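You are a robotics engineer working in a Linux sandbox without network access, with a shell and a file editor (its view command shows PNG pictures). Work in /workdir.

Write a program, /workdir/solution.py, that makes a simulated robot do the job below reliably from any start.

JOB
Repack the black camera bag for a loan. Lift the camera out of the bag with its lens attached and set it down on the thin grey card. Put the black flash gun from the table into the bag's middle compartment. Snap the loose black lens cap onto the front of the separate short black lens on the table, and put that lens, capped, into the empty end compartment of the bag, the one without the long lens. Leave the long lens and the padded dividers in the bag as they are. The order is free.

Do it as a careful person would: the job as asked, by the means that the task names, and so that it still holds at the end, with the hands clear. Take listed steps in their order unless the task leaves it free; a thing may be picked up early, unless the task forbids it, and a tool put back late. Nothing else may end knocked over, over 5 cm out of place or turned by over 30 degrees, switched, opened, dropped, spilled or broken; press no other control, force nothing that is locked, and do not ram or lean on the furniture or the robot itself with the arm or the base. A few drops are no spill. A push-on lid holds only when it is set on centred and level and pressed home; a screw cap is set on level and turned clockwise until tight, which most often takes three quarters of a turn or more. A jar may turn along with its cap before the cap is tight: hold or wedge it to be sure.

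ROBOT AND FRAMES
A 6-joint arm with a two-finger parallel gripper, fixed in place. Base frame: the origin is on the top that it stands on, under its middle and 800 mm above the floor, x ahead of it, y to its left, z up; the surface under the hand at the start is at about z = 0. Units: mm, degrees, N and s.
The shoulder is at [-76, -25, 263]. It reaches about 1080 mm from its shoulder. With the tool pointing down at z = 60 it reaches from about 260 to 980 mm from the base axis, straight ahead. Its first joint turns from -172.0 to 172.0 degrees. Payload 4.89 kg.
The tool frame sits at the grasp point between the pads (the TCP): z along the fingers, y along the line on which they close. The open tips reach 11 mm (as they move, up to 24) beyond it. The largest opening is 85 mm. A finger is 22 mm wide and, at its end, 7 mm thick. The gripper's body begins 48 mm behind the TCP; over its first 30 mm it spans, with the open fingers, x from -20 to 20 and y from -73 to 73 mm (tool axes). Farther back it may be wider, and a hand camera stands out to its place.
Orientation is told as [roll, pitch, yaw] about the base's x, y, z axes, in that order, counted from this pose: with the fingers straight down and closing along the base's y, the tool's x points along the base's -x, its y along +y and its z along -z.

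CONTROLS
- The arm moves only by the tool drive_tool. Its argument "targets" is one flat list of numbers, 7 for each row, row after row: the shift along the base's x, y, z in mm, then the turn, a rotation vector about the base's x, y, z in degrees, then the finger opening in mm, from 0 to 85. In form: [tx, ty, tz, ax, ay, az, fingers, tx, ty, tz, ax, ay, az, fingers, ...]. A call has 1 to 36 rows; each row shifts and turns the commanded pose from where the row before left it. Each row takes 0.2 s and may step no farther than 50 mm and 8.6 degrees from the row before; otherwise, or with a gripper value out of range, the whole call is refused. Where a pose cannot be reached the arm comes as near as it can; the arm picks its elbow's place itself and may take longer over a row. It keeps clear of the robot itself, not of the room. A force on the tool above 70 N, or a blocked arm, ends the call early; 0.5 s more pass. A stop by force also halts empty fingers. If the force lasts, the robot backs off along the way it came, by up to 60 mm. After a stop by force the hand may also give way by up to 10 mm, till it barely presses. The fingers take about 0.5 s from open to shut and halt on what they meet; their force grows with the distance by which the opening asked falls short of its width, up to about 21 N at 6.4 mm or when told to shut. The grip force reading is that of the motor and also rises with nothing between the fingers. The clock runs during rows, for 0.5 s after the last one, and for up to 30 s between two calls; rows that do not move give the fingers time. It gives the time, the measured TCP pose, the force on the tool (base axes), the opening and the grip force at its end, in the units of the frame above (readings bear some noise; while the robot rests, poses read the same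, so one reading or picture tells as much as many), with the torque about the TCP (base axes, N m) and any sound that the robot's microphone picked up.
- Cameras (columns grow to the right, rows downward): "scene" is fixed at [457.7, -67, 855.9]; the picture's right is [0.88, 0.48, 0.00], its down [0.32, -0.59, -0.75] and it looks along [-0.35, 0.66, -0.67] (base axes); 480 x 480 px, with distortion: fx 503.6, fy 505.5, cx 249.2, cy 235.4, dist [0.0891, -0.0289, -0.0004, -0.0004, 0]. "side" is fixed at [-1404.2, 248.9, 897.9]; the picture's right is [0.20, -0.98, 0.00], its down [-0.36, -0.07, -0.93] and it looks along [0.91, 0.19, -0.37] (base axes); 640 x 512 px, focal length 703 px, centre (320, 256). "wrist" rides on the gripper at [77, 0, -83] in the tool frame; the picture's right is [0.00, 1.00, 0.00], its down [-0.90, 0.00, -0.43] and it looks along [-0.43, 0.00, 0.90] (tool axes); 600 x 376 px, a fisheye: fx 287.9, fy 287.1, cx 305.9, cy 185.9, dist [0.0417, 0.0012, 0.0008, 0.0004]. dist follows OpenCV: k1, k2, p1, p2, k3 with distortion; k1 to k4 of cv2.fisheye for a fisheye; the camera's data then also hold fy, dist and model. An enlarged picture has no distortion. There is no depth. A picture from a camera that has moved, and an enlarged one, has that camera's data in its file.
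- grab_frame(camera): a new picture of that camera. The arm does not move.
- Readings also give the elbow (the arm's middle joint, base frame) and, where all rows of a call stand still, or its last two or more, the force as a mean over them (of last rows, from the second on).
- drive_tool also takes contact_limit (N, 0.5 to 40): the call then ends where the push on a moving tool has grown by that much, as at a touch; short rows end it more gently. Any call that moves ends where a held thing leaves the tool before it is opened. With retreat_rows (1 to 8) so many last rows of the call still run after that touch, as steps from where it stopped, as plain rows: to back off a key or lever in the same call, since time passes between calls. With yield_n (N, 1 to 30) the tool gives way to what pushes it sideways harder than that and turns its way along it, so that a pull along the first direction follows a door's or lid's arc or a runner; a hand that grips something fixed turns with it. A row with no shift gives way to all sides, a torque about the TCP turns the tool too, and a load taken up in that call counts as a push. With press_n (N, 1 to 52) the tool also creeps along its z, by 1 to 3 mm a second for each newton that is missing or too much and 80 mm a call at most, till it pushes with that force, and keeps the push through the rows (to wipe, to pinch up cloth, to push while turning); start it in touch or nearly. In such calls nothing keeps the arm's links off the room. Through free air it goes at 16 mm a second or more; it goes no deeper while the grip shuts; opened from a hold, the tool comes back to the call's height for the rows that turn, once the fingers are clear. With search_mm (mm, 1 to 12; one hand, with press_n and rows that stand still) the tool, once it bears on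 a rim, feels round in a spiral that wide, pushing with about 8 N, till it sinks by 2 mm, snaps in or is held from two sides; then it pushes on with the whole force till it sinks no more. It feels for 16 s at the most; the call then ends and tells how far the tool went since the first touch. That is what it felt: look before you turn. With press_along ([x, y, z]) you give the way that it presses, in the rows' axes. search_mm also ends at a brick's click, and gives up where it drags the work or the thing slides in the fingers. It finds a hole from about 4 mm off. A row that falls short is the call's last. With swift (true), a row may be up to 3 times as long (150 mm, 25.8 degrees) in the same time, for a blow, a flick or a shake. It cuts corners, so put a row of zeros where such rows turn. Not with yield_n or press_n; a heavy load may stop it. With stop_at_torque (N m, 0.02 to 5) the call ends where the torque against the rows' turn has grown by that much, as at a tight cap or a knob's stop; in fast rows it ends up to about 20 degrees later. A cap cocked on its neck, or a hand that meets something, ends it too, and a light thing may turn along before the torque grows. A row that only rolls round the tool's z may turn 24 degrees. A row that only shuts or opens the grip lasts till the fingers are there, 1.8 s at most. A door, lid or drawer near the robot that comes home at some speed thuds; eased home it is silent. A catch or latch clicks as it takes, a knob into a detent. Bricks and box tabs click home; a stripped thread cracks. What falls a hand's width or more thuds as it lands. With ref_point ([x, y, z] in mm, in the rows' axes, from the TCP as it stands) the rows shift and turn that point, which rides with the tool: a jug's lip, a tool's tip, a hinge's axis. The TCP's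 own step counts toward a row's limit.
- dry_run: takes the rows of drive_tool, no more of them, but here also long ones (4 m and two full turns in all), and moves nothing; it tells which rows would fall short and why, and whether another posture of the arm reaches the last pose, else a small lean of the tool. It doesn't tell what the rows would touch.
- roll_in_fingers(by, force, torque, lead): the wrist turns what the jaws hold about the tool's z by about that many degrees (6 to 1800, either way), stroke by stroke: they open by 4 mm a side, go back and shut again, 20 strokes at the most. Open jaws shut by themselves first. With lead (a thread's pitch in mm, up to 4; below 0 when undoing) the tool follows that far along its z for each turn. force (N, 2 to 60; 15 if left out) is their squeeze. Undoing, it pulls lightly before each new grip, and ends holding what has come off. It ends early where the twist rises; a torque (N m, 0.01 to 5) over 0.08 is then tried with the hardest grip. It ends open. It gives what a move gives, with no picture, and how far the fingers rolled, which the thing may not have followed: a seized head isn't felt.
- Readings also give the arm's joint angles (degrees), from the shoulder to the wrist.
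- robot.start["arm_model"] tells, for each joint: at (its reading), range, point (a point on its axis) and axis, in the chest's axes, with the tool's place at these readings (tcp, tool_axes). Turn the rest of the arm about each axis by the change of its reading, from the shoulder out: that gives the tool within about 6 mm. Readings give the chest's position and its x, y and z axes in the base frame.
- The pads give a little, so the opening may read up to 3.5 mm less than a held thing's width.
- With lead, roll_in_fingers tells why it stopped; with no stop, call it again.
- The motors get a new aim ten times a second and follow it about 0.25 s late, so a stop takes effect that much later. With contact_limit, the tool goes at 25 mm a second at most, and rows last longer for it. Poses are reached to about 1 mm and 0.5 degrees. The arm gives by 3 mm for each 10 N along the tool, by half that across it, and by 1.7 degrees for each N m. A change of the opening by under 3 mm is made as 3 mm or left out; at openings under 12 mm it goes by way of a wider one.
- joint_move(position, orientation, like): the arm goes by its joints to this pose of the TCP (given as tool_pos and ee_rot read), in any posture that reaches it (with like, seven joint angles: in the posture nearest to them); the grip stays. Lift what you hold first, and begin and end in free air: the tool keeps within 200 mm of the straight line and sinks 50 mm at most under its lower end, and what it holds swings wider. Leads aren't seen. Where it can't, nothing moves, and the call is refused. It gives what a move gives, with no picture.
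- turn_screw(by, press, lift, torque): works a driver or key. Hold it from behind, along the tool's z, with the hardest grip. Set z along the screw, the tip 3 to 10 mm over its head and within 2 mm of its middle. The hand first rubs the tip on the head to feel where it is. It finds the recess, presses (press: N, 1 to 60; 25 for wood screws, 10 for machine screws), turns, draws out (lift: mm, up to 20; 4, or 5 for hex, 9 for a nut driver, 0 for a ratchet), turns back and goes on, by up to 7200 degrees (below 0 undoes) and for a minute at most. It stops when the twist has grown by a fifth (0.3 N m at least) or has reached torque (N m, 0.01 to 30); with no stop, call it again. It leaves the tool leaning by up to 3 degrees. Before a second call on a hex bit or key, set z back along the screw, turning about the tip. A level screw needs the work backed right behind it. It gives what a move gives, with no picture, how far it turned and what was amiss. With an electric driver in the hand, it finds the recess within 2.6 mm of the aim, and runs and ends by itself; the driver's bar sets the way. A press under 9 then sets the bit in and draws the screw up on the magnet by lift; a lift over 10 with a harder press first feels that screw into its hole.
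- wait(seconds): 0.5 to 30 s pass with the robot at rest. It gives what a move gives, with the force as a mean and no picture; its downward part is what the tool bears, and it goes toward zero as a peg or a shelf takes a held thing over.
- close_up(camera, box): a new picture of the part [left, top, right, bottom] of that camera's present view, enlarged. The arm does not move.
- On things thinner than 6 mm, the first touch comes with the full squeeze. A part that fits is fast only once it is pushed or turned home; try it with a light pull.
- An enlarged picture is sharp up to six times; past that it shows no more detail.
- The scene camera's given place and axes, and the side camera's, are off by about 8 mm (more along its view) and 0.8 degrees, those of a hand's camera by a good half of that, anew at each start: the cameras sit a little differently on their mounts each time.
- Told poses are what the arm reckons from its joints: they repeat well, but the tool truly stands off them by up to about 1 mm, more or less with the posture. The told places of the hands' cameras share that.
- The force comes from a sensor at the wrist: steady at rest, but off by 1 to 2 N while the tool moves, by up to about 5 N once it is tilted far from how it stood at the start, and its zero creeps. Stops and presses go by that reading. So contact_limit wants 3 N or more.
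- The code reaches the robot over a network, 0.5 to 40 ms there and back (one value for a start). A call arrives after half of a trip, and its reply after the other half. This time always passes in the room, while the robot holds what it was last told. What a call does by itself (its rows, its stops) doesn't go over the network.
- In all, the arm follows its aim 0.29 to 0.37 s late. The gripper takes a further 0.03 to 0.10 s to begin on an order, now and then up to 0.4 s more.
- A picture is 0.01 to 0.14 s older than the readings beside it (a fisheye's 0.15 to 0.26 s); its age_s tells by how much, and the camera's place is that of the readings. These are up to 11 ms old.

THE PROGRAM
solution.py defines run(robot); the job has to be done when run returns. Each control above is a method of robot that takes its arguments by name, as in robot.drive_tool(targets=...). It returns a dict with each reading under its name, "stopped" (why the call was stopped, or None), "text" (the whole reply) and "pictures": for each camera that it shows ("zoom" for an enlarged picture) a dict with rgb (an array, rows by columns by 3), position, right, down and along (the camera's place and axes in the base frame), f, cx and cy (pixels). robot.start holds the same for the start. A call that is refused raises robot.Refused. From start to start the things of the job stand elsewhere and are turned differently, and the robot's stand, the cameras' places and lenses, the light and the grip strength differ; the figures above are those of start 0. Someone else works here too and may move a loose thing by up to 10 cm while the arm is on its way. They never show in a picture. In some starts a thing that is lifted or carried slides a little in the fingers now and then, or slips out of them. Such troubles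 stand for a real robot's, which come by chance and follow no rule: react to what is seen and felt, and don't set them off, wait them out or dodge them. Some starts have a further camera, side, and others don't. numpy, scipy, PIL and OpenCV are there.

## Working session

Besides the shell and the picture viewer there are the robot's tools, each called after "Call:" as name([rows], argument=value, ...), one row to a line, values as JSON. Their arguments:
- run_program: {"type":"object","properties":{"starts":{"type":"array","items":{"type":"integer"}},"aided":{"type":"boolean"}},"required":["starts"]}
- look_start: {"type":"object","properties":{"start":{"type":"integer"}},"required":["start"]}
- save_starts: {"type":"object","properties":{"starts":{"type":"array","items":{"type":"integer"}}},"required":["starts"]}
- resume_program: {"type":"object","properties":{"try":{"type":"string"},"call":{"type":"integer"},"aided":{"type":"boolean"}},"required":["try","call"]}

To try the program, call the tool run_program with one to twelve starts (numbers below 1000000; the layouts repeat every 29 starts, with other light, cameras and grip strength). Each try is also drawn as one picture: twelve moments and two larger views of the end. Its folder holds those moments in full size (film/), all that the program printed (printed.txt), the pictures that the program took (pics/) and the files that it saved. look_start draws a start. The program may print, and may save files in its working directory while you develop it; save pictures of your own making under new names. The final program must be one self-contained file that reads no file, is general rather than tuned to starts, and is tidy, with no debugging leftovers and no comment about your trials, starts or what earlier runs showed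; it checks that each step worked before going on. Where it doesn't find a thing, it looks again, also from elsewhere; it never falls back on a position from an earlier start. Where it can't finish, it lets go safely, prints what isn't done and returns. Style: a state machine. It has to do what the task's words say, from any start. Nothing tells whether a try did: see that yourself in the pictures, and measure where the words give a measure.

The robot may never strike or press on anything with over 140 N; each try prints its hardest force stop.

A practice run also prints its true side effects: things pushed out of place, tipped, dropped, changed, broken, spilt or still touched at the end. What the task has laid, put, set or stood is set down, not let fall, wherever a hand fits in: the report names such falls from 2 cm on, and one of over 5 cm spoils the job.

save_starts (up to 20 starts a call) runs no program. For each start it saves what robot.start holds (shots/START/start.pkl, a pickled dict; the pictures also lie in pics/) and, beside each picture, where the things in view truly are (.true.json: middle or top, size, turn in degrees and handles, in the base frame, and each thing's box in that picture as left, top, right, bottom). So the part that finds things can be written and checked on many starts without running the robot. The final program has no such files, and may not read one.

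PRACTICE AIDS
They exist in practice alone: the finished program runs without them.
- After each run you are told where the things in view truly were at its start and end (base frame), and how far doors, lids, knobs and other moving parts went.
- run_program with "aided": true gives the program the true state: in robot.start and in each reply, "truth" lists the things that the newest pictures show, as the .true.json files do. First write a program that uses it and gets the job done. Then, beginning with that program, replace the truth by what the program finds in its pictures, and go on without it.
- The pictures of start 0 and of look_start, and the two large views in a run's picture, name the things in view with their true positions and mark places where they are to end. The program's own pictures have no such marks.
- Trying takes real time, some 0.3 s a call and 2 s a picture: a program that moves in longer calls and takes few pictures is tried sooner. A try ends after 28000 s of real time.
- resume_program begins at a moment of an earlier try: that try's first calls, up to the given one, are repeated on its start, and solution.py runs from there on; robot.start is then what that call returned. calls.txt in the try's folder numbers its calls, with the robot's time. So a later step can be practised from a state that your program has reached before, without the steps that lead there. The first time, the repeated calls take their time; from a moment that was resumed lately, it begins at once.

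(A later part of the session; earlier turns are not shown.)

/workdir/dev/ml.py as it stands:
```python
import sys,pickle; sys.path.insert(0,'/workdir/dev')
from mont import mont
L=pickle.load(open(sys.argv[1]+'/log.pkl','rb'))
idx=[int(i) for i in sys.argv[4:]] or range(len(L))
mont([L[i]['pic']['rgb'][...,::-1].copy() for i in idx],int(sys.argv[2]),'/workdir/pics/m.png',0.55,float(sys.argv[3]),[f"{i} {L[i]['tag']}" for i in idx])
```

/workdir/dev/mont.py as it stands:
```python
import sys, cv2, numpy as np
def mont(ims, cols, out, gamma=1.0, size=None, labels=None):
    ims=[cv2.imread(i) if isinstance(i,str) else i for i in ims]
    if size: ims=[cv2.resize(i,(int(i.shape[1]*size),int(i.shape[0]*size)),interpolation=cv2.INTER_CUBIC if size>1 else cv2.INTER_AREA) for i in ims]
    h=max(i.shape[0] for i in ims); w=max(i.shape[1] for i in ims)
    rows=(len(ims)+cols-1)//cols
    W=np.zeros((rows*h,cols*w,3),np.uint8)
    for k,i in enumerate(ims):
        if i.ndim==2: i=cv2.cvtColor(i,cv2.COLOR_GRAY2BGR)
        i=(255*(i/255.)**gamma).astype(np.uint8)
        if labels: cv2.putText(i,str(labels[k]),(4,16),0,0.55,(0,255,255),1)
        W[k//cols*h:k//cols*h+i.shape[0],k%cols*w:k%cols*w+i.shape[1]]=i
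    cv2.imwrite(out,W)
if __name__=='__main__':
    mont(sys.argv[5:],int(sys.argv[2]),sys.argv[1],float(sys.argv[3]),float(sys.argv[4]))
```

Call:
run_program(starts=[3,4,5,6,8,9,11,12], aided=true)

```text
start 3: the program ran to its end; ended at 452 s after 170 calls; force stops 0; side effects: none; picture: runs/018_start3/film.png
truly, at the start (base frame, mm): reflex camera middle [793.0, 416.0, 74.0], turned 176.0 degrees; grey card middle [509.0, 540.0, 1.0], turned 81.0 degrees; flash gun middle [685.0, 682.0, 30.0], turned -101.0 degrees; fixed telephoto lens middle [491.0, 129.0, 42.0], turned -78.0 degrees; right bag compartment top [739.0, 275.0, 12.0], turned -135.0 degrees; zip pull middle [696.0, 214.0, 231.0], turned -129.0 degrees; zip pull middle [783.0, 194.0, 205.0], turned -115.0 degrees; focus ring middle [491.0, 129.0, 51.0], turned to 0.0 degrees (shut 0.0, open 150.0)
truly, at the end (base frame, mm): reflex camera middle [491.0, 543.0, 64.0], turned 178.0 degrees; grey card middle [509.0, 540.0, 1.0], turned 81.0 degrees; flash gun middle [846.0, 365.0, 42.0], turned 67.0 degrees; fixed telephoto lens middle [491.0, 129.0, 42.0], turned -78.0 degrees; right bag compartment top [739.0, 275.0, 12.0], turned -135.0 degrees; tablet strap middle [908.0, 312.0, 196.0], its own corners [[894.0, 343.0, 128.0], [864.0, 309.0, 128.0], [919.0, 284.0, 259.0], [956.0, 306.0, 269.0]], 55% lying open; zip pull middle [696.0, 214.0, 231.0], turned -129.0 degrees; zip pull middle [783.0, 194.0, 205.0], turned -115.0 degrees; camera bag middle [851.0, 377.0, 138.0]; right padded divider middle [801.0, 343.0, 78.0], turned -135.0 degrees; zip pull middle [996.0, 501.0, 234.0], turned 36.0 degrees; flash battery door middle [856.0, 357.0, 73.0],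 turned to -0.0 degrees (shut 0.0, open 120.0); right divider tab middle [736.0, 399.0, 76.0], turned to -0.0 degrees (shut -70.0, open 70.0); right divider front hook tape middle [729.0, 410.0, 76.0], turned to 0.0 degrees (shut -25.0, open 25.0); left padded divider middle [877.0, 425.0, 78.0], turned -135.0 degrees; zoom sleeve middle [874.0, 487.0, 104.0], slid to -0.1 (shut 0.0, open -30.0)
truly, parts that move: focus ring turns from 0 (shut) to 150 (open) degrees: 0 at the start, 0 to 0 on the way, 0 at the end; card door turns from 0 (shut) to 120 (open) degrees: -0 at the start, -0 to -0 on the way, -0 at the end; battery door turns from 0 (shut) to 110 (open) degrees: 0 at the start, 0 to 0 on the way, 0 at the end; camera power switch turns from 0 (shut) to 35 (open) degrees: 0 at the start, 0 to 0 on the way, 0 at the end; mode dial turns from 0 (shut) to 180 (open) degrees: 0 at the start, 0 to 0 on the way, 0 at the end; right divider tab turns from -70 (shut) to 70 (open) degrees: 0 at the start, -0.7 to 0 on the way, -0 at the end; fixed telephoto aperture ring turns from 0 (shut) to 45 (open) degrees: 0 at the start, 0 to 0 on the way, 0 at the end; zoom sleeve slides from 0 (shut) to -30 (open) mm: -0 at the start, -0.1 to -0 on the way, -0.1 at the end
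in hand [-0.9, -0.9, 21.0] [0.57, 0.95]; Setback in SEAT_CAP: the lens cap slipped out of the fingers
Setback in PICK_CAP: a pose was out of reach
Setback in PICK_CAP: a pose was out of reach
Setback in PICK_CAP: a pose was out of reach
Setback in PICK_CAP: a pose was out of reach
Setback in PICK_CAP: a pose was out of reach
dot [-0.1, -0.6] bag [825.4, 386.6, 0.0, 315.4]; on card [0.4, 0.5, 0.7]; dot out [0.4, 0.5, 0.0]; flash down [0.4, 1.0, -45.1]; Not done: snapping the cap onto the short lens; putting the capped lens into the end compartment
heard

start 4: the program ran to its end; ended at 202 s after 96 calls; force stops 0; side effects: none; picture: runs/018_start4/film.png
truly, at the start (base frame, mm): reflex camera middle [267.0, 805.0, 74.0], turned -139.0 degrees; grey card middle [23.0, 704.0, 1.0], turned 112.0 degrees; flash gun middle [2.0, 917.0, 30.0], turned -56.0 degrees; fixed telephoto lens middle [191.0, 417.0, 42.0], turned -74.0 degrees; zip pull middle [341.0, 593.0, 231.0], turned -84.0 degrees; zip pull middle [416.0, 641.0, 205.0], turned -70.0 degrees; focus ring middle [191.0, 417.0, 51.0], turned to 0.0 degrees (shut 0.0, open 150.0); zip pull middle [212.0, 620.0, 60.0], turned -169.0 degrees; zip pull middle [290.0, 560.0, 49.0], turned -91.0 degrees; battery door middle [268.0, 764.0, 115.0], turned to 0.0 degrees (shut 0.0, open 110.0); card door middle [244.0, 797.0, 136.0], turned to -0.0 degrees (shut 0.0, open 120.0); fixed telephoto aperture ring middle [191.0, 417.0, 13.0], turned to 0.0 degrees (shut 0.0, open 45.0); right divider tab middle [238.0, 752.0, 76.0], turned to 0.0 degrees (shut -70.0, open 70.0)
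truly, at the end (base frame, mm): reflex camera middle [6.0, 696.0, 64.0], turned -150.0 degrees; grey card middle [23.0, 704.0, 1.0], turned 112.0 degrees; flash gun middle [350.0, 803.0, 41.0], turned 113.0 degrees; fixed telephoto lens middle [326.0, 690.0, 53.0], turned -71.0 degrees; tablet strap middle [422.0, 813.0, 195.0], its own corners [[389.0, 824.0, 127.0], [393.0, 779.0, 127.0], [450.0, 801.0, 259.0], [460.0, 842.0, 268.0]], 55% lying open; zip pull middle [341.0, 593.0, 230.0], turned -84.0 degrees; zip pull middle [416.0, 641.0, 205.0], turned -70.0 degrees; camera bag middle [335.0, 819.0, 138.0]; fifty-five millimetre lens cap middle [326.0, 690.0, 98.0], turned -86.0 degrees; right padded divider middle [324.0, 758.0, 77.0], turned -90.0 degrees; zip pull middle [350.0, 1008.0, 233.0], turned 81.0 degrees; flash battery door middle [363.0, 802.0, 72.0], turned to -0.0 degrees (shut 0.0, open 120.0); right divider tab middle [239.0, 752.0, 75.0], turned to -0.1 degrees (shut -70.0, open 70.0); right divider front hook tape middle [226.0, 755.0, 75.0], turned to 0.1 degrees (shut -25.0, open 25.0); focus ring middle [326.0, 690.0, 62.0], turned to 0.1 degrees (shut 0.0, open 150.0); left padded divider middle [320.0, 871.0, 77.0], turned -90.0 degrees
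truly, parts that move: focus ring turns from 0 (shut) to 150 (open) degrees: 0 at the start, 0 to 0.1 on the way, 0.1 at the end; battery door turns from 0 (shut) to 110 (open) degrees: 0 at the start, 0 to 0 on the way, 0 at the end; card door turns from 0 (shut) to 120 (open) degrees: -0 at the start, -0 to -0 on the way, -0 at the end; fixed telephoto aperture ring turns from 0 (shut) to 45 (open) degrees: 0 at the start, 0 to 0 on the way, 0 at the end; right divider tab turns from -70 (shut) to 70 (open) degrees: 0 at the start, -1.4 to 0 on the way, -0.1 at the end; zoom ring turns from 0 (shut) to 70 (open) degrees: 0 at the start, 0 to 0.2 on the way, 0.2 at the end; mode dial turns from 0 (shut) to 180 (open) degrees: 0 at the start, 0 to 0 on the way, 0 at the end; flash lock wheel turns from 0 (shut) to 120 (open) degrees: 0 at the start, 0 to 0 on the way, 0 at the end
in hand [-0.5, 0.9, 21.7] [0.55, 0.94]; on lens [0.0, 0.4, 0.2]; 12; 24; pressed [-0.6, -0.6, -0.1] heard: snap; dot [0.1, -0.3] bag [308.7, 805.7, 0.0, 0.2]; on card [-0.2, -0.6, 0.6]; dot out [1.0, 0.2, 0.0]; lens down [0.5, -0.4, -17.3]; flash down [1.2, 1.3, -44.9]; The bag is repacked.
heard  snap

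start 5: the program ran to its end; ended at 199 s after 94 calls; force stops 0; side effects: none; picture: runs/018_start5/film.png
truly, at the start (base frame, mm): reflex camera middle [793.0, 416.0, 74.0], turned 176.0 degrees; grey card middle [524.0, 541.0, 1.0], turned 34.0 degrees; flash gun middle [685.0, 682.0, 30.0], turned -101.0 degrees; fixed telephoto lens middle [457.0, 182.0, 42.0], turned -30.0 degrees; zip pull middle [696.0, 214.0, 231.0], turned -129.0 degrees; zip pull middle [783.0, 194.0, 205.0], turned -115.0 degrees
truly, at the end (base frame, mm): reflex camera middle [537.0, 527.0, 64.0], turned -50.0 degrees; grey card middle [524.0, 541.0, 1.0], turned 34.0 degrees; flash gun middle [854.0, 360.0, 41.0], turned 63.0 degrees; fixed telephoto lens middle [754.0, 293.0, 53.0], turned -27.0 degrees; tablet strap middle [908.0, 312.0, 196.0], its own corners [[893.0, 343.0, 127.0], [864.0, 309.0, 127.0], [919.0, 284.0, 259.0], [956.0, 306.0, 268.0]], 55% lying open; zip pull middle [696.0, 214.0, 230.0], turned -129.0 degrees; zip pull middle [783.0, 194.0, 205.0], turned -115.0 degrees; camera bag middle [851.0, 378.0, 138.0]; fifty-five millimetre lens cap middle [754.0, 293.0, 98.0], turned -132.0 degrees; right padded divider middle [801.0, 343.0, 77.0], turned -135.0 degrees; zip pull middle [996.0, 501.0, 233.0], turned 36.0 degrees; flash battery door middle [863.0, 351.0, 72.0], turned to -0.0 degrees (shut 0.0, open 120.0); right divider tab middle [736.0, 399.0, 75.0], turned to -0.1 degrees (shut -70.0, open 70.0); right divider front hook tape middle [729.0, 410.0, 75.0], turned to 0.1 degrees (shut -25.0, open 25.0); focus ring middle [754.0, 293.0, 62.0], turned to 0.0 degrees (shut 0.0, open 150.0); left padded divider middle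 [877.0, 425.0, 77.0], turned -135.0 degrees
truly, parts that move: card door turns from 0 (shut) to 120 (open) degrees: -0 at the start, -0 to -0 on the way, -0 at the end; battery door turns from 0 (shut) to 110 (open) degrees: 0 at the start, 0 to 0 on the way, 0 at the end; right divider tab turns from -70 (shut) to 70 (open) degrees: 0 at the start, -1.1 to 0 on the way, -0.1 at the end; zoom ring turns from 0 (shut) to 70 (open) degrees: 0 at the start, 0 to 0.2 on the way, 0.2 at the end; mode dial turns from 0 (shut) to 180 (open) degrees: 0 at the start, 0 to 0 on the way, 0 at the end; focus ring turns from 0 (shut) to 150 (open) degrees: 0 at the start, 0 to 0.1 on the way, 0 at the end; fixed telephoto aperture ring turns from 0 (shut) to 45 (open) degrees: 0 at the start, 0 to 0 on the way, 0 at the end; flash lock wheel turns from 0 (shut) to 120 (open) degrees: 0 at the start, 0 to 0 on the way, 0 at the end
in hand [-0.3, -0.8, 20.3] [0.57, 0.97]; on lens [0.3, 0.1, 1.0]; 12; 24; pressed [0.4, 0.4, -0.4] heard: snap; dot [-0.2, -0.5] bag [824.4, 386.7, 0.0, 315.3]; on card [1.4, 1.4, 0.9]; dot out [2.9, 0.4, 0.0]; lens down [-0.1, 1.1, -17.6]; flash down [0.6, 0.7, -43.4]; The bag is repacked.
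heard  snap

start 6: the program ran to its end; ended at 208 s after 100 calls; force stops 0; side effects: none; picture: runs/018_start6/film.png
truly, at the start (base frame, mm): reflex camera middle [267.0, 805.0, 74.0], turned -139.0 degrees; grey card middle [49.0, 536.0, 1.0], turned -57.0 degrees; flash gun middle [2.0, 917.0, 30.0], turned -56.0 degrees; fixed telephoto lens middle [218.0, 387.0, 42.0], turned 3.0 degrees; zip pull middle [341.0, 593.0, 231.0], turned -84.0 degrees; zip pull middle [212.0, 620.0, 60.0], turned -169.0 degrees; zip pull middle [416.0, 641.0, 205.0], turned -70.0 degrees; focus ring middle [218.0, 387.0, 51.0], turned to 0.0 degrees (shut 0.0, open 150.0); card door middle [244.0, 797.0, 136.0], turned to -0.0 degrees (shut 0.0, open 120.0); zip pull middle [290.0, 560.0, 49.0], turned -91.0 degrees; right divider tab middle [238.0, 752.0, 76.0], turned to 0.0 degrees (shut -70.0, open 70.0); fifty-five millimetre lens cap middle [70.0, 400.0, 2.0], turned -90.0 degrees
truly, at the end (base frame, mm): reflex camera middle [34.0, 527.0, 64.0], turned -140.0 degrees; grey card middle [49.0, 536.0, 1.0], turned -57.0 degrees; flash gun middle [350.0, 804.0, 41.0], turned 107.0 degrees; fixed telephoto lens middle [326.0, 690.0, 53.0], turned 6.0 degrees; tablet strap middle [422.0, 813.0, 195.0], its own corners [[389.0, 824.0, 127.0], [393.0, 779.0, 127.0], [450.0, 801.0, 258.0], [460.0, 842.0, 268.0]], 57% lying open; zip pull middle [341.0, 593.0, 230.0], turned -84.0 degrees; zip pull middle [416.0, 641.0, 204.0], turned -70.0 degrees; camera bag middle [335.0, 819.0, 137.0]; fifty-five millimetre lens cap middle [326.0, 690.0, 97.0], turned -87.0 degrees; right padded divider middle [324.0, 758.0, 77.0], turned -90.0 degrees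; zip pull middle [350.0, 1008.0, 233.0], turned 81.0 degrees; flash battery door middle [363.0, 803.0, 72.0], turned to -0.0 degrees (shut 0.0, open 120.0); right divider tab middle [238.0, 752.0, 75.0], turned to -0.1 degrees (shut -70.0, open 70.0); right divider front hook tape middle [226.0, 755.0, 75.0], turned to 0.1 degrees (shut -25.0, open 25.0); focus ring middle [326.0, 690.0, 62.0], turned to 0.3 degrees (shut 0.0, open 150.0); left padded divider middle [320.0, 871.0, 77.0], turned -90.0 degrees
truly, parts that move: focus ring turns from 0 (shut) to 150 (open) degrees: 0 at the start, 0 to 0.3 on the way, 0.3 at the end; card door turns from 0 (shut) to 120 (open) degrees: -0 at the start, -0 to -0 on the way, -0 at the end; right divider tab turns from -70 (shut) to 70 (open) degrees: 0 at the start, -0.7 to 0.1 on the way, -0.1 at the end; battery door turns from 0 (shut) to 110 (open) degrees: 0 at the start, 0 to 0 on the way, 0 at the end; camera power switch turns from 0 (shut) to 35 (open) degrees: 0 at the start, 0 to 0 on the way, 0 at the end; right divider front hook tape turns from -25 (shut) to 25 (open) degrees: -0 at the start, -0.1 to 0.4 on the way, 0.1 at the end; mode dial turns from 0 (shut) to 180 (open) degrees: 0 at the start, 0 to 0 on the way, 0 at the end; fixed telephoto aperture ring turns from 0 (shut) to 45 (open) degrees: 0 at the start, 0 to 0 on the way, 0 at the end
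in hand [-1.4, 0.5, 20.1] [0.57, 0.97]; on lens [-0.2, 0.3, 1.5]; 12; 24; pressed [-0.0, -0.1, -0.7] heard: snap; dot [0.0, -0.7] bag [309.8, 805.5, 0.0, 0.2]; on card [-0.3, 0.5, 0.5]; dot out [-0.6, 1.2, 0.0]; lens down [0.3, -0.0, -16.4]; flash down [-0.2, 0.6, -44.2]; The bag is repacked.
heard  snap

start 8: the program ran to its end; ended at 217 s after 98 calls; force stops 0; side effects: none; picture: runs/018_start8/film.png
truly, at the start (base frame, mm): reflex camera middle [267.0, 805.0, 74.0], turned -139.0 degrees; grey card middle [50.0, 613.0, 1.0], turned 70.0 degrees; flash gun middle [2.0, 917.0, 30.0], turned -56.0 degrees; fixed telephoto lens middle [212.0, 371.0, 42.0], turned -70.0 degrees; zip pull middle [341.0, 593.0, 231.0], turned -84.0 degrees; zip pull middle [416.0, 641.0, 205.0], turned -70.0 degrees
truly, at the end (base frame, mm): reflex camera middle [32.0, 618.0, 64.0], turned 167.0 degrees; grey card middle [50.0, 613.0, 1.0], turned 70.0 degrees; flash gun middle [350.0, 805.0, 41.0], turned 109.0 degrees; fixed telephoto lens middle [327.0, 690.0, 53.0], turned -66.0 degrees; tablet strap middle [422.0, 813.0, 195.0], its own corners [[389.0, 824.0, 127.0], [393.0, 779.0, 127.0], [450.0, 801.0, 258.0], [460.0, 842.0, 268.0]], 55% lying open; zip pull middle [341.0, 593.0, 230.0], turned -84.0 degrees; zip pull middle [416.0, 641.0, 204.0], turned -70.0 degrees; camera bag middle [335.0, 819.0, 137.0]; fifty-five millimetre lens cap middle [327.0, 690.0, 97.0], turned -87.0 degrees; right padded divider middle [324.0, 758.0, 77.0], turned -90.0 degrees; zip pull middle [350.0, 1008.0, 233.0], turned 81.0 degrees; flash battery door middle [363.0, 805.0, 72.0], turned to -0.0 degrees (shut 0.0, open 120.0); right divider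 tab middle [238.0, 752.0, 75.0], turned to -0.0 degrees (shut -70.0, open 70.0); right divider front hook tape middle [226.0, 755.0, 75.0], turned to 0.0 degrees (shut -25.0, open 25.0); focus ring middle [327.0, 690.0, 62.0], turned to 0.3 degrees (shut 0.0, open 150.0); left padded divider middle [320.0, 871.0, 77.0], turned -90.0 degrees
truly, parts that move: card door turns from 0 (shut) to 120 (open) degrees: -0 at the start, -0 to -0 on the way, -0 at the end; battery door turns from 0 (shut) to 110 (open) degrees: 0 at the start, 0 to 0 on the way, 0 at the end; right divider tab turns from -70 (shut) to 70 (open) degrees: 0 at the start, -1.2 to 0 on the way, -0 at the end; zoom ring turns from 0 (shut) to 70 (open) degrees: 0 at the start, 0 to 0.1 on the way, 0.1 at the end; mode dial turns from 0 (shut) to 180 (open) degrees: 0 at the start, 0 to 0 on the way, 0 at the end; focus ring turns from 0 (shut) to 150 (open) degrees: 0 at the start, 0 to 0.3 on the way, 0.3 at the end; fixed telephoto aperture ring turns from 0 (shut) to 45 (open) degrees: 0 at the start, 0 to 0 on the way, 0 at the end; flash lock wheel turns from 0 (shut) to 120 (open) degrees: 0 at the start, 0 to 0 on the way, 0 at the end
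in hand [-1.2, 0.3, 21.6] [0.54, 0.89]; on lens [-0.4, -0.8, 0.6]; 12; 24; pressed [0.2, 0.4, 0.1] heard: snap; dot [-0.3, -0.3] bag [309.8, 805.3, 0.0, 0.2]; on card [-0.6, -0.7, 1.1]; dot out [1.3, -0.4, -0.0]; lens down [-0.4, 0.9, -17.1]; flash down [-0.1, 1.7, -44.3]; The bag is repacked.
heard  snap

start 9: the program ran to its end; ended at 201 s after 96 calls; force stops 0; side effects: none; picture: runs/018_start9/film.png
truly, at the start (base frame, mm): reflex camera middle [267.0, 805.0, 74.0], turned -139.0 degrees; grey card middle [28.0, 533.0, 1.0], turned 93.0 degrees; flash gun middle [2.0, 917.0, 30.0], turned -56.0 degrees; fixed telephoto lens middle [255.0, 361.0, 42.0], turned -108.0 degrees; right bag compartment top [328.0, 667.0, 12.0], turned -90.0 degrees
truly, at the end (base frame, mm): reflex camera middle [10.0, 533.0, 64.0], turned -170.0 degrees; grey card middle [28.0, 533.0, 1.0], turned 93.0 degrees; flash gun middle [348.0, 807.0, 41.0], turned 107.0 degrees; fixed telephoto lens middle [326.0, 691.0, 53.0], turned -101.0 degrees; tablet strap middle [422.0, 813.0, 196.0], its own corners [[389.0, 824.0, 127.0], [393.0, 779.0, 127.0], [450.0, 801.0, 259.0], [460.0, 842.0, 268.0]], 55% lying open; zip pull middle [341.0, 593.0, 230.0], turned -84.0 degrees; zip pull middle [416.0, 641.0, 205.0], turned -70.0 degrees; camera bag middle [335.0, 819.0, 138.0]; fifty-five millimetre lens cap middle [326.0, 691.0, 98.0], turned -83.0 degrees; right padded divider middle [324.0, 758.0, 77.0], turned -90.0 degrees; zip pull middle [350.0, 1008.0, 233.0], turned 81.0 degrees; flash battery door middle [361.0, 807.0, 72.0], turned to -0.0 degrees (shut 0.0, open 120.0); right divider tab middle [238.0, 752.0, 75.0], turned to 0.0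 degrees (shut -70.0, open 70.0); focus ring middle [326.0, 691.0, 62.0], turned to 1.6 degrees (shut 0.0, open 150.0); right divider front hook tape middle [226.0, 755.0, 75.0], turned to -0.0 degrees (shut -25.0, open 25.0); left padded divider middle [320.0, 871.0, 77.0], turned -90.0 degrees
truly, parts that move: card door turns from 0 (shut) to 120 (open) degrees: -0 at the start, -0 to -0 on the way, -0 at the end; camera power switch turns from 0 (shut) to 35 (open) degrees: 0 at the start, 0 to 0 on the way, 0 at the end; right divider tab turns from -70 (shut) to 70 (open) degrees: 0 at the start, -0.9 to 0 on the way, 0 at the end; right divider front hook tape turns from -25 (shut) to 25 (open) degrees: -0 at the start, -0 to 0.2 on the way, -0 at the end; mode dial turns from 0 (shut) to 180 (open) degrees: 0 at the start, 0 to 0 on the way, 0 at the end; battery door turns from 0 (shut) to 110 (open) degrees: 0 at the start, 0 to 0 on the way, 0 at the end; focus ring turns from 0 (shut) to 150 (open) degrees: 0 at the start, 0 to 1.6 on the way, 1.6 at the end; fixed telephoto aperture ring turns from 0 (shut) to 45 (open) degrees: 0 at the start, 0 to 0 on the way, 0 at the end
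in hand [-0.9, -0.5, 20.5] [0.57, 0.95]; on lens [-0.3, 0.2, 1.0]; 12; 24; pressed [0.5, 0.6, -0.2] heard: snap; dot [-0.6, -0.3] bag [310.2, 806.2, 0.0, 0.3]; on card [-0.3, -0.4, 3.7]; dot out [-1.1, 0.8, 0.0]; lens down [-0.3, 0.1, -17.1]; flash down [0.2, 0.9, -33.8]; The bag is repacked.
heard  snap

start 11: the program ran to its end; ended at 270 s after 121 calls; force stops 0; side effects: none; picture: runs/018_start11/film.png
truly, at the start (base frame, mm): reflex camera middle [793.0, 416.0, 74.0], turned 176.0 degrees; grey card middle [546.0, 553.0, 1.0], turned -48.0 degrees; flash gun middle [685.0, 682.0, 30.0], turned -101.0 degrees; fixed telephoto lens middle [483.0, 158.0, 42.0], turned 54.0 degrees; zip pull middle [696.0, 214.0, 231.0], turned -129.0 degrees
truly, at the end (base frame, mm): reflex camera middle [533.0, 541.0, 64.0], turned -130.0 degrees; grey card middle [546.0, 553.0, 1.0], turned -48.0 degrees; flash gun middle [853.0, 359.0, 41.0], turned 60.0 degrees; fixed telephoto lens middle [754.0, 294.0, 53.0], turned -4.0 degrees; tablet strap middle [908.0, 312.0, 195.0], its own corners [[893.0, 343.0, 127.0], [864.0, 309.0, 127.0], [919.0, 284.0, 259.0], [956.0, 306.0, 268.0]], 55% lying open; zip pull middle [696.0, 214.0, 230.0], turned -129.0 degrees; zip pull middle [783.0, 194.0, 204.0], turned -115.0 degrees; camera bag middle [851.0, 378.0, 137.0]; fifty-five millimetre lens cap middle [754.0, 294.0, 98.0], turned 168.0 degrees; right padded divider middle [800.0, 343.0, 77.0], turned -135.0 degrees; zip pull middle [996.0, 501.0, 233.0], turned 36.0 degrees; flash battery door middle [862.0, 349.0, 72.0], turned to -0.0 degrees (shut 0.0, open 120.0); right divider tab middle [736.0, 399.0, 75.0], turned to -0.1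 degrees (shut -70.0, open 70.0); right divider front hook tape middle [729.0, 410.0, 75.0], turned to 0.1 degrees (shut -25.0, open 25.0); focus ring middle [754.0, 294.0, 62.0], turned to 0.8 degrees (shut 0.0, open 150.0); left padded divider middle [877.0, 425.0, 77.0], turned -135.0 degrees
truly, parts that move: card door turns from 0 (shut) to 120 (open) degrees: -0 at the start, -0 to -0 on the way, -0 at the end; battery door turns from 0 (shut) to 110 (open) degrees: 0 at the start, 0 to 0 on the way, 0 at the end; camera power switch turns from 0 (shut) to 35 (open) degrees: 0 at the start, 0 to 0 on the way, 0 at the end; right divider front hook tape turns from -25 (shut) to 25 (open) degrees: -0 at the start, -0 to 0.3 on the way, 0.1 at the end; right divider tab turns from -70 (shut) to 70 (open) degrees: 0 at the start, -0.7 to 0 on the way, -0.1 at the end; mode dial turns from 0 (shut) to 180 (open) degrees: 0 at the start, 0 to 0 on the way, 0 at the end; focus ring turns from 0 (shut) to 150 (open) degrees: 0 at the start, 0 to 0.8 on the way, 0.8 at the end; fixed telephoto aperture ring turns from 0 (shut) to 45 (open) degrees: 0 at the start, 0 to 0 on the way, 0 at the end
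in hand [-1.9, -0.2, 21.8] [0.54, 0.94]; on lens [0.4, -1.5, -0.1]; 12; 24; pressed [0.4, 0.3, -0.5] heard: snap; dot [-0.3, -0.6] bag [824.8, 385.1, 0.0, 315.2]; on card [0.2, -0.5, 5.5]; dot out [0.5, 1.3, 0.0]; Setback in STOW_LENS: the short lens was held up on its way into the bag
lens down [-0.5, 0.9, -17.7]; flash down [1.1, 0.1, -44.0]; The bag is repacked.
heard  snap

start 12: the program ran to its end; ended at 342 s after 173 calls; force stops 0; side effects: prime lens cap tipped; picture: runs/018_start12/film.png
truly, at the start (base frame, mm): reflex camera middle [267.0, 805.0, 74.0], turned -139.0 degrees; grey card middle [73.0, 566.0, 1.0], turned 2.0 degrees; flash gun middle [2.0, 917.0, 30.0], turned -56.0 degrees; fixed telephoto lens middle [221.0, 396.0, 42.0], turned -84.0 degrees
truly, at the end (base frame, mm): reflex camera middle [76.0, 584.0, 64.0], turned 99.0 degrees; grey card middle [73.0, 566.0, 1.0], turned 2.0 degrees; flash gun middle [349.0, 808.0, 42.0], turned 110.0 degrees; fixed telephoto lens middle [224.0, 397.0, 42.0], turned -83.0 degrees; right bag compartment top [328.0, 667.0, 12.0], turned -90.0 degrees; tablet strap middle [422.0, 813.0, 196.0], its own corners [[389.0, 824.0, 128.0], [393.0, 779.0, 128.0], [449.0, 801.0, 259.0], [460.0, 842.0, 269.0]], 55% lying open; zip pull middle [341.0, 593.0, 231.0], turned -84.0 degrees; zip pull middle [416.0, 641.0, 205.0], turned -70.0 degrees; camera bag middle [335.0, 819.0, 138.0]; right padded divider middle [324.0, 758.0, 78.0], turned -90.0 degrees; zip pull middle [350.0, 1008.0, 234.0], turned 81.0 degrees; flash battery door middle [362.0, 809.0, 73.0], turned to -0.0 degrees (shut 0.0, open 120.0); right divider tab middle [238.0, 752.0, 76.0], turned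 to -0.1 degrees (shut -70.0, open 70.0); right divider front hook tape middle [226.0, 755.0, 76.0], turned to 0.1 degrees (shut -25.0, open 25.0); left padded divider middle [320.0, 871.0, 78.0], turned -90.0 degrees; zoom sleeve middle [274.0, 912.0, 104.0], slid to -0.1 (shut 0.0, open -30.0)
truly, parts that move: card door turns from 0 (shut) to 120 (open) degrees: -0 at the start, -0 to -0 on the way, -0 at the end; battery door turns from 0 (shut) to 110 (open) degrees: 0 at the start, 0 to 0 on the way, 0 at the end; zoom ring turns from 0 (shut) to 70 (open) degrees: 0 at the start, 0 to 0.9 on the way, 0.8 at the end; zoom sleeve slides from 0 (shut) to -30 (open) mm: -0 at the start, -0.1 to -0 on the way, -0.1 at the end; mode dial turns from 0 (shut) to 180 (open) degrees: 0 at the start, 0 to 0 on the way, 0 at the end; right divider tab turns from -70 (shut) to 70 (open) degrees: 0 at the start, -0.7 to 0 on the way, -0.1 at the end; focus ring turns from 0 (shut) to 150 (open) degrees: 0 at the start, 0 to 0 on the way, 0 at the end; fixed telephoto aperture ring turns from 0 (shut) to 45 (open) degrees: 0 at the start, 0 to 0 on the way, 0 at the end
Setback in PICK_CAP: the lens cap is no longer under the hand
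Setback in PICK_CAP: the lens cap is no longer under the hand
Setback in SEAT_CAP: the lens cap slipped out of the fingers
in hand [1.2, -0.0, 17.9] [0.54, 1.0]; on lens [-0.3, 0.7, 2.4]; 12; 24; 36; 50; pressed [2.2, 3.1, -1.2] heard: thud; Setback in PRESS_CAP: the lens cap did not snap on
squeeze 60.0; squeeze 60.0; 12; 24; 36; 50; pressed [0.8, 1.5, -0.3] heard: thud; Setback in PRESS_CAP: the lens cap did not snap on
squeeze 60.0; squeeze 59.7; 12; 24; 36; 50; pressed [1.3, 1.4, -0.4] heard: thud; Setback in PRESS_CAP: the lens cap did not snap on
dot [-0.0, -0.6] bag [309.9, 805.9, 0.0, 0.7]; on card [-1.3, -0.9, 6.1]; dot out [-2.2, 1.5, -0.0]; flash down [0.9, 0.9, -43.1]; Not done: snapping the cap onto the short lens; putting the capped lens into the end compartment
heard  thud
```

```bash
cd /workdir && cat > dev/tv.sh <<'EOF'
#!/bin/bash
# tv.sh run from to
sed -n "$2,$3p" runs/$1/trace.txt | sed -E "s/'mean force: \[[^]]*\]',? ?//; s/the force on the tool changed by as much as was asked; the commanded pose now lies on[^']*/touch/; s/ \{\}//; s/ \[\]$//; s/'contact_limit'/cl/" | cut -c1-${4:-200}
EOF
chmod +x dev/tv.sh; dev/tv.sh 018_start3 16 42 240; echo; dev/tv.sh 018_start12 9 62; python3 - <<'EOF'
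import pickle
for r in ('018_start3','018_start12'):
    L=pickle.load(open(f'/workdir/runs/{r}/log.pkl','rb'))
    for i,l in enumerate(L[:19]):
        t=l['truth'].get('fifty-five millimetre lens cap'); p=l['places'].get('lens cap')
        print(i,l['tag'],t and (t['centre'],t['tilt']),None if p is None else p[:2].round())
EOF
```

```text
16 pick_cap t=34.2 n=9 {cl: 3} p=[369.5, 269.4, 15.6] r=[-0.3, 0.1, 105.1] F=[0.3, -0.1, 1.1] w=71.9 ['stopped in row 7: touch']
17 pick_cap t=35.0 n=1 {cl: 5} p=[369.2, 269.3, 19.7] r=[0.2, 0.1, 104.6] F=[0.0, -0.3, -0.1] w=71.9
18 pick_cap t=36.2 n=2 p=[369.0, 269.2, 20.0] r=[0.2, -0.4, 104.6] F=[-0.1, 0.2, 0.4] w=59.2
19 pick_cap t=37.9 n=5 p=[369.0, 269.3, 49.5] r=[0.2, -0.4, 104.6] F=[0.2, -0.2, -0.4] w=59.2
20 seat_cap t=41.3 n=14 p=[476.3, 194.8, 151.3] r=[-0.1, 0.3, 105.1] F=[-0.1, 0.5, -0.3] w=59.2
21 seat_cap grab_frame
22 seat_cap t=43.5 n=7 p=[491.6, 128.7, 112.7] r=[0.0, -0.1, 105.1] F=[0.5, -0.3, 0.0] w=38.0 ['stopped in row 7: the held thing left the tool; the commanded pose is now the measured one']
23 recover t=44.7 n=2 p=[491.6, 128.7, 112.6] r=[0.0, -0.1, 105.1] F=[0.1, 0.0, 0.2] w=47.6
24 recover t=46.3 n=5 p=[492.3, 128.8, 149.7] r=[0.0, -0.1, 105.1] F=[0.3, -0.1, -0.6] w=47.6
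25 recover t=47.7 n=2 p=[492.3, 128.8, 149.7] r=[0.0, -0.1, 105.1] F=[0.2, 0.0, -0.4] w=85.3
26 pick_cap t=48.9 n=2 p=[492.3, 128.8, 149.7] r=[0.0, -0.1, 105.1] F=[0.2, 0.0, -0.5] w=72.5
27 pick_cap t=56.5 n=35 p=[637.7, 324.8, 504.9] r=[-0.3, 10.1, -55.3] F=[0.4, -0.4, -0.3] w=72.5
28 pick_cap grab_frame
29 pick_cap t=60.4 n=12 p=[720.9, 50.6, 505.1] r=[0.2, 10.1, -80.2] F=[0.4, 0.0, -0.1] w=72.5
30 pick_cap grab_frame
31 pick_cap t=65.2 n=19 p=[445.9, 537.6, 505.1] r=[0.2, 9.8, -30.6] F=[0.9, -0.2, -0.7] w=72.5
32 pick_cap grab_frame
33 pick_cap t=71.5 n=27 p=[453.4, 347.1, 505.3] r=[0.2, 10.2, 124.8] F=[0.0, 0.0, 0.3] w=72.5
34 pick_cap grab_frame
35 pick_cap t=79.4 n=36 p=[743.9, 262.6, 505.0] r=[-0.7, 10.0, -113.6] F=[-0.6, -0.4, -0.4] w=72.5
36 pick_cap t=81.0 n=5 p=[760.2, 258.1, 504.4] r=[-0.4, 9.6, -127.2] F=[-0.8, -0.2, 0.4] w=72.5
37 pick_cap grab_frame
38 pick_cap t=86.3 n=18 p=[638.3, -279.7, 504.9] r=[-0.1, 10.2, -110.5] F=[0.2, -0.4, 0.5] w=72.5
39 pick_cap grab_frame
40 pick_cap t=93.3 n=31 p=[124.7, 639.1, 504.9] r=[0.4, 10.2, 0.1] F=[1.1, 0.1, -0.7] w=72.5
41 pick_cap grab_frame
42 pick_cap t=101.5 n=36 p=[333.8, -368.2, 504.8] r=[-0.2, 10.2, -122.1] F=[-0.2, -0.2, 0.1] w=72.5

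9 pick_cap t=23.1 n=2 p=[90.4, 430.9, 344.5] r=[0.1, 10.3, 148.4] F=[-0.2, 1.1, -1.1] w=72.0
10 pick_cap t=26.0 n=11 p=[12.2, 432.5, 122.5] r=[0.0, -0.3, 149.9] F=[0.2, 0.9, -0.6] w=72.0
11 pick_cap grab_frame
12 pick_cap t=27.9 n=5 p=[71.5, 401.6, 105.0] r=[0.1, 0.0, 150.0] F=[-0.4, 1.4, -0.4] w=72.0
13 pick_cap t=31.7 n=16 {cl: 5} p=[71.3, 402.0, 24.6] r=[-0.3, 0.2, 150.0] F=[-0.5, 0.9, -0.1] w=72.0
14 pick_cap t=32.8 n=2 p=[71.3, 401.8, 24.6] r=[-0.3, 0.2, 150.0] F=[-0.5, 0.5, 0.3] w=72.0
15 pick_cap grab_frame
16 recover t=35.4 n=9 p=[71.0, 401.3, 120.1] r=[0.2, 0.0, 150.0] F=[-0.1, 1.6, -1.2] w=72.0
17 recover t=36.4 n=2 p=[71.0, 401.3, 120.0] r=[0.2, 0.0, 150.0] F=[0.1, 1.4, -1.4] w=85.2
18 pick_cap t=37.7 n=2 p=[70.9, 401.2, 120.0] r=[-0.3, 0.2, 150.0] F=[-0.4, 1.0, -1.1] w=72.0
19 pick_cap t=45.5 n=36 p=[222.9, 642.9, 505.2] r=[0.1, 9.8, -8.9] F=[0.0, 0.9, 0.1] w=72.0
20 pick_cap grab_frame
21 pick_cap t=51.1 n=20 p=[137.4, 399.8, 122.5] r=[-0.1, 0.2, 0.0] F=[0.2, 1.2, -0.1] w=72.0
22 pick_cap grab_frame
23 pick_cap t=53.1 n=5 p=[70.1, 400.7, 104.8] r=[-0.2, 0.0, -0.1] F=[-0.3, 0.9, -0.4] w=72.0
24 pick_cap t=57.0 n=16 {cl: 5} p=[70.2, 400.7, 24.6] r=[-0.2, 0.0, -0.1] F=[-0.5, 1.4, -0.3] w=72.0
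25 pick_cap t=58.0 n=2 p=[70.2, 400.8, 24.8] r=[-0.2, 0.0, -0.1] F=[-0.2, 1.5, -0.3] w=72.0
26 pick_cap grab_frame
27 recover t=60.6 n=9 p=[69.5, 399.1, 119.6] r=[0.2, -0.4, -0.1] F=[-0.2, 0.7, -0.7] w=72.0
28 recover t=61.7 n=2 p=[69.5, 399.1, 119.6] r=[0.2, -0.4, 0.4] F=[0.0, 0.8, -0.8] w=85.2
29 pick_cap t=62.9 n=2 p=[69.5, 399.1, 119.5] r=[0.2, -0.4, 0.4] F=[0.1, 1.0, -0.9] w=72.0
30 pick_cap t=67.8 n=21 p=[223.1, 642.7, 504.4] r=[0.1, 10.3, -8.5] F=[0.3, 1.1, 0.6] w=72.0
31 pick_cap grab_frame
32 pick_cap t=73.4 n=20 p=[137.2, 400.0, 123.0] r=[0.0, -0.1, 0.0] F=[0.2, 1.2, -0.4] w=72.0
33 pick_cap grab_frame
34 pick_cap t=75.5 n=5 p=[70.9, 399.9, 105.2] r=[0.0, 0.0, 0.0] F=[-0.8, 0.7, 0.1] w=72.0
35 pick_cap t=79.5 n=17 {cl: 5} p=[70.5, 399.8, 25.0] r=[-0.1, 0.0, 0.0] F=[-0.2, 1.0, -0.4] w=72.0
36 pick_cap t=80.5 n=2 p=[70.5, 399.9, 25.1] r=[0.0, 0.0, 0.0] F=[-0.3, 1.5, -0.7] w=72.0
37 pick_cap grab_frame
38 pick_cap t=82.8 n=10 {cl: 3} p=[73.8, 398.6, 16.0] r=[0.0, 0.0, 0.0] F=[0.2, 1.0, 0.3] w=72.0 ['stopped in row 8: touch']
39 pick_cap t=83.7 n=1 {cl: 5} p=[72.3, 399.0, 20.5] r=[0.0, -0.1, 0.0] F=[-0.3, 1.2, -1.4] w=72.0
40 pick_cap t=84.9 n=2 p=[72.4, 399.2, 20.9] r=[0.0, -0.1, 0.0] F=[-0.3, 1.6, 2.7] w=60.0
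41 pick_cap t=86.8 n=6 p=[72.3, 398.8, 50.7] r=[0.0, -0.1, 0.0] F=[-0.6, 1.1, -1.2] w=60.0
42 seat_cap t=90.8 n=17 p=[289.4, 397.2, 150.7] r=[0.0, 0.2, 0.0] F=[-0.5, 1.3, -0.6] w=60.0
43 seat_cap grab_frame
44 seat_cap t=97.7 n=29 p=[223.6, 641.9, 504.8] r=[-0.1, 10.0, -9.0] F=[0.2, 1.0, 0.1] w=59.7
45 seat_cap grab_frame
46 seat_cap t=105.2 n=29 p=[286.3, 379.9, 150.9] r=[0.2, -0.2, -15.1] F=[-1.0, 1.8, 0.0] w=59.1
47 seat_cap grab_frame
48 seat_cap t=109.2 n=29 p=[286.6, 380.8, 474.7] r=[-0.2, 0.0, -15.1] F=[-0.1, 1.3, -0.9] w=0.0 ['heard: thud', 'stopped in row 14: the held thing left the tool; the commanded pose is now the measured
49 recover t=110.3 n=2 p=[286.5, 380.7, 474.8] r=[-0.2, 0.0, -15.1] F=[0.0, 1.4, -0.8] w=85.2
50 pick_cap t=111.5 n=2 p=[286.5, 380.7, 474.8] r=[-0.2, 0.0, -15.0] F=[-0.2, 1.1, -1.0] w=72.0
51 pick_cap t=114.4 n=11 p=[223.2, 642.0, 505.2] r=[0.2, 9.9, -9.0] F=[0.5, 0.6, -0.3] w=72.0
52 pick_cap grab_frame
53 pick_cap t=121.0 n=24 p=[313.9, 247.7, 122.3] r=[-0.4, 0.1, -30.1] F=[-0.6, 0.7, 0.2] w=72.0
54 pick_cap grab_frame
55 pick_cap t=122.9 n=5 p=[254.5, 280.5, 105.2] r=[0.1, 0.0, -30.1] F=[0.0, 1.4, 0.2] w=72.0
56 pick_cap t=127.0 n=17 {cl: 5} p=[255.0, 280.6, 25.4] r=[0.0, 0.0, -29.6] F=[-0.4, 1.3, -0.4] w=72.0
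57 pick_cap t=128.0 n=2 p=[254.9, 280.6, 25.4] r=[0.0, 0.0, -29.6] F=[-0.2, 1.4, -0.5] w=72.0
58 pick_cap grab_frame
59 pick_cap t=130.1 n=9 {cl: 3} p=[255.8, 278.2, 15.9] r=[0.1, 0.0, -29.6] F=[-0.9, 1.3, -0.1] w=72.0 ['stopped in row 7: touch']
60 pick_cap t=131.0 n=1 {cl: 5} p=[255.9, 278.4, 20.0] r=[0.1, 0.0, -30.1] F=[0.6, 1.1, -0.9] w=72.0
61 pick_cap t=132.8 n=2 p=[256.3, 278.7, 20.3] r=[0.1, 0.0, -30.1] F=[0.4, 1.4, -1.4] w=59.7
62 pick_cap t=134.5 n=5 p=[256.3, 278.6, 50.0] r=[0.1, 0.0, -30.1] F=[-0.3, 1.0, -1.2] w=59.7
0 2 survey None None
1 4 survey None [372. 271.]
2 6 survey ([368.0, 269.0, 2.0], 0) [372. 271.]
3 8 survey ([368.0, 269.0, 2.0], 0) [369. 269.]
4 11 pick_cap ([368.0, 269.0, 2.0], 0) [369. 270.]
5 15 pick_cap ([368.0, 269.0, 2.0], 0) [369. 269.]
6 21 seat_cap ([476.0, 194.0, 134.0], 0) None
7 28 pick_cap ([500.0, 132.0, 86.0], 0) None
8 30 pick_cap ([500.0, 132.0, 86.0], 0) None
9 32 pick_cap ([500.0, 132.0, 86.0], 0) None
10 34 pick_cap ([500.0, 132.0, 86.0], 0) None
11 37 pick_cap ([500.0, 132.0, 86.0], 0) None
12 39 pick_cap ([500.0, 132.0, 86.0], 0) None
13 41 pick_cap ([500.0, 132.0, 86.0], 0) None
14 44 pick_cap ([500.0, 132.0, 86.0], 0) None
15 49 pick_cap ([500.0, 132.0, 86.0], 0) None
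16 51 pick_cap ([500.0, 132.0, 86.0], 0) None
17 53 pick_cap ([500.0, 132.0, 86.0], 0) None
18 55 pick_cap ([500.0, 132.0, 86.0], 0) None
0 2 survey None None
1 4 survey None [ 67. 398.]
2 6 survey ([70.0, 400.0, 2.0], 0) [ 67. 398.]
3 8 survey ([70.0, 400.0, 2.0], 0) [ 69. 402.]
4 11 pick_cap ([70.0, 400.0, 2.0], 0) [ 70. 400.]
5 15 pick_cap ([70.0, 400.0, 2.0], 0) [ 71. 401.]
6 20 pick_cap ([70.0, 400.0, 2.0], 0) None
7 22 pick_cap ([70.0, 400.0, 2.0], 0) [ 70. 400.]
8 26 pick_cap ([70.0, 400.0, 2.0], 0) [ 70. 400.]
9 31 pick_cap ([70.0, 400.0, 2.0], 0) None
10 33 pick_cap ([70.0, 400.0, 2.0], 0) [ 71. 400.]
11 37 pick_cap ([70.0, 400.0, 2.0], 0) [ 70. 400.]
12 43 seat_cap ([287.0, 397.0, 132.0], 0) None
13 45 seat_cap ([218.0, 643.0, 486.0], 10) None
14 47 seat_cap ([284.0, 380.0, 132.0], 0) None
15 52 pick_cap ([284.0, 380.0, 132.0], 0) None
16 54 pick_cap ([284.0, 380.0, 132.0], 0) [256. 281.]
17 58 pick_cap ([284.0, 380.0, 132.0], 0) [255. 281.]
18 64 seat_cap ([277.0, 365.0, 133.0], 180) None
```

```bash
cd /workdir && python3 dev/ml.py runs/018_start12 2 1.0 5 8 11 12 14 18
```

```text
(no output)
```

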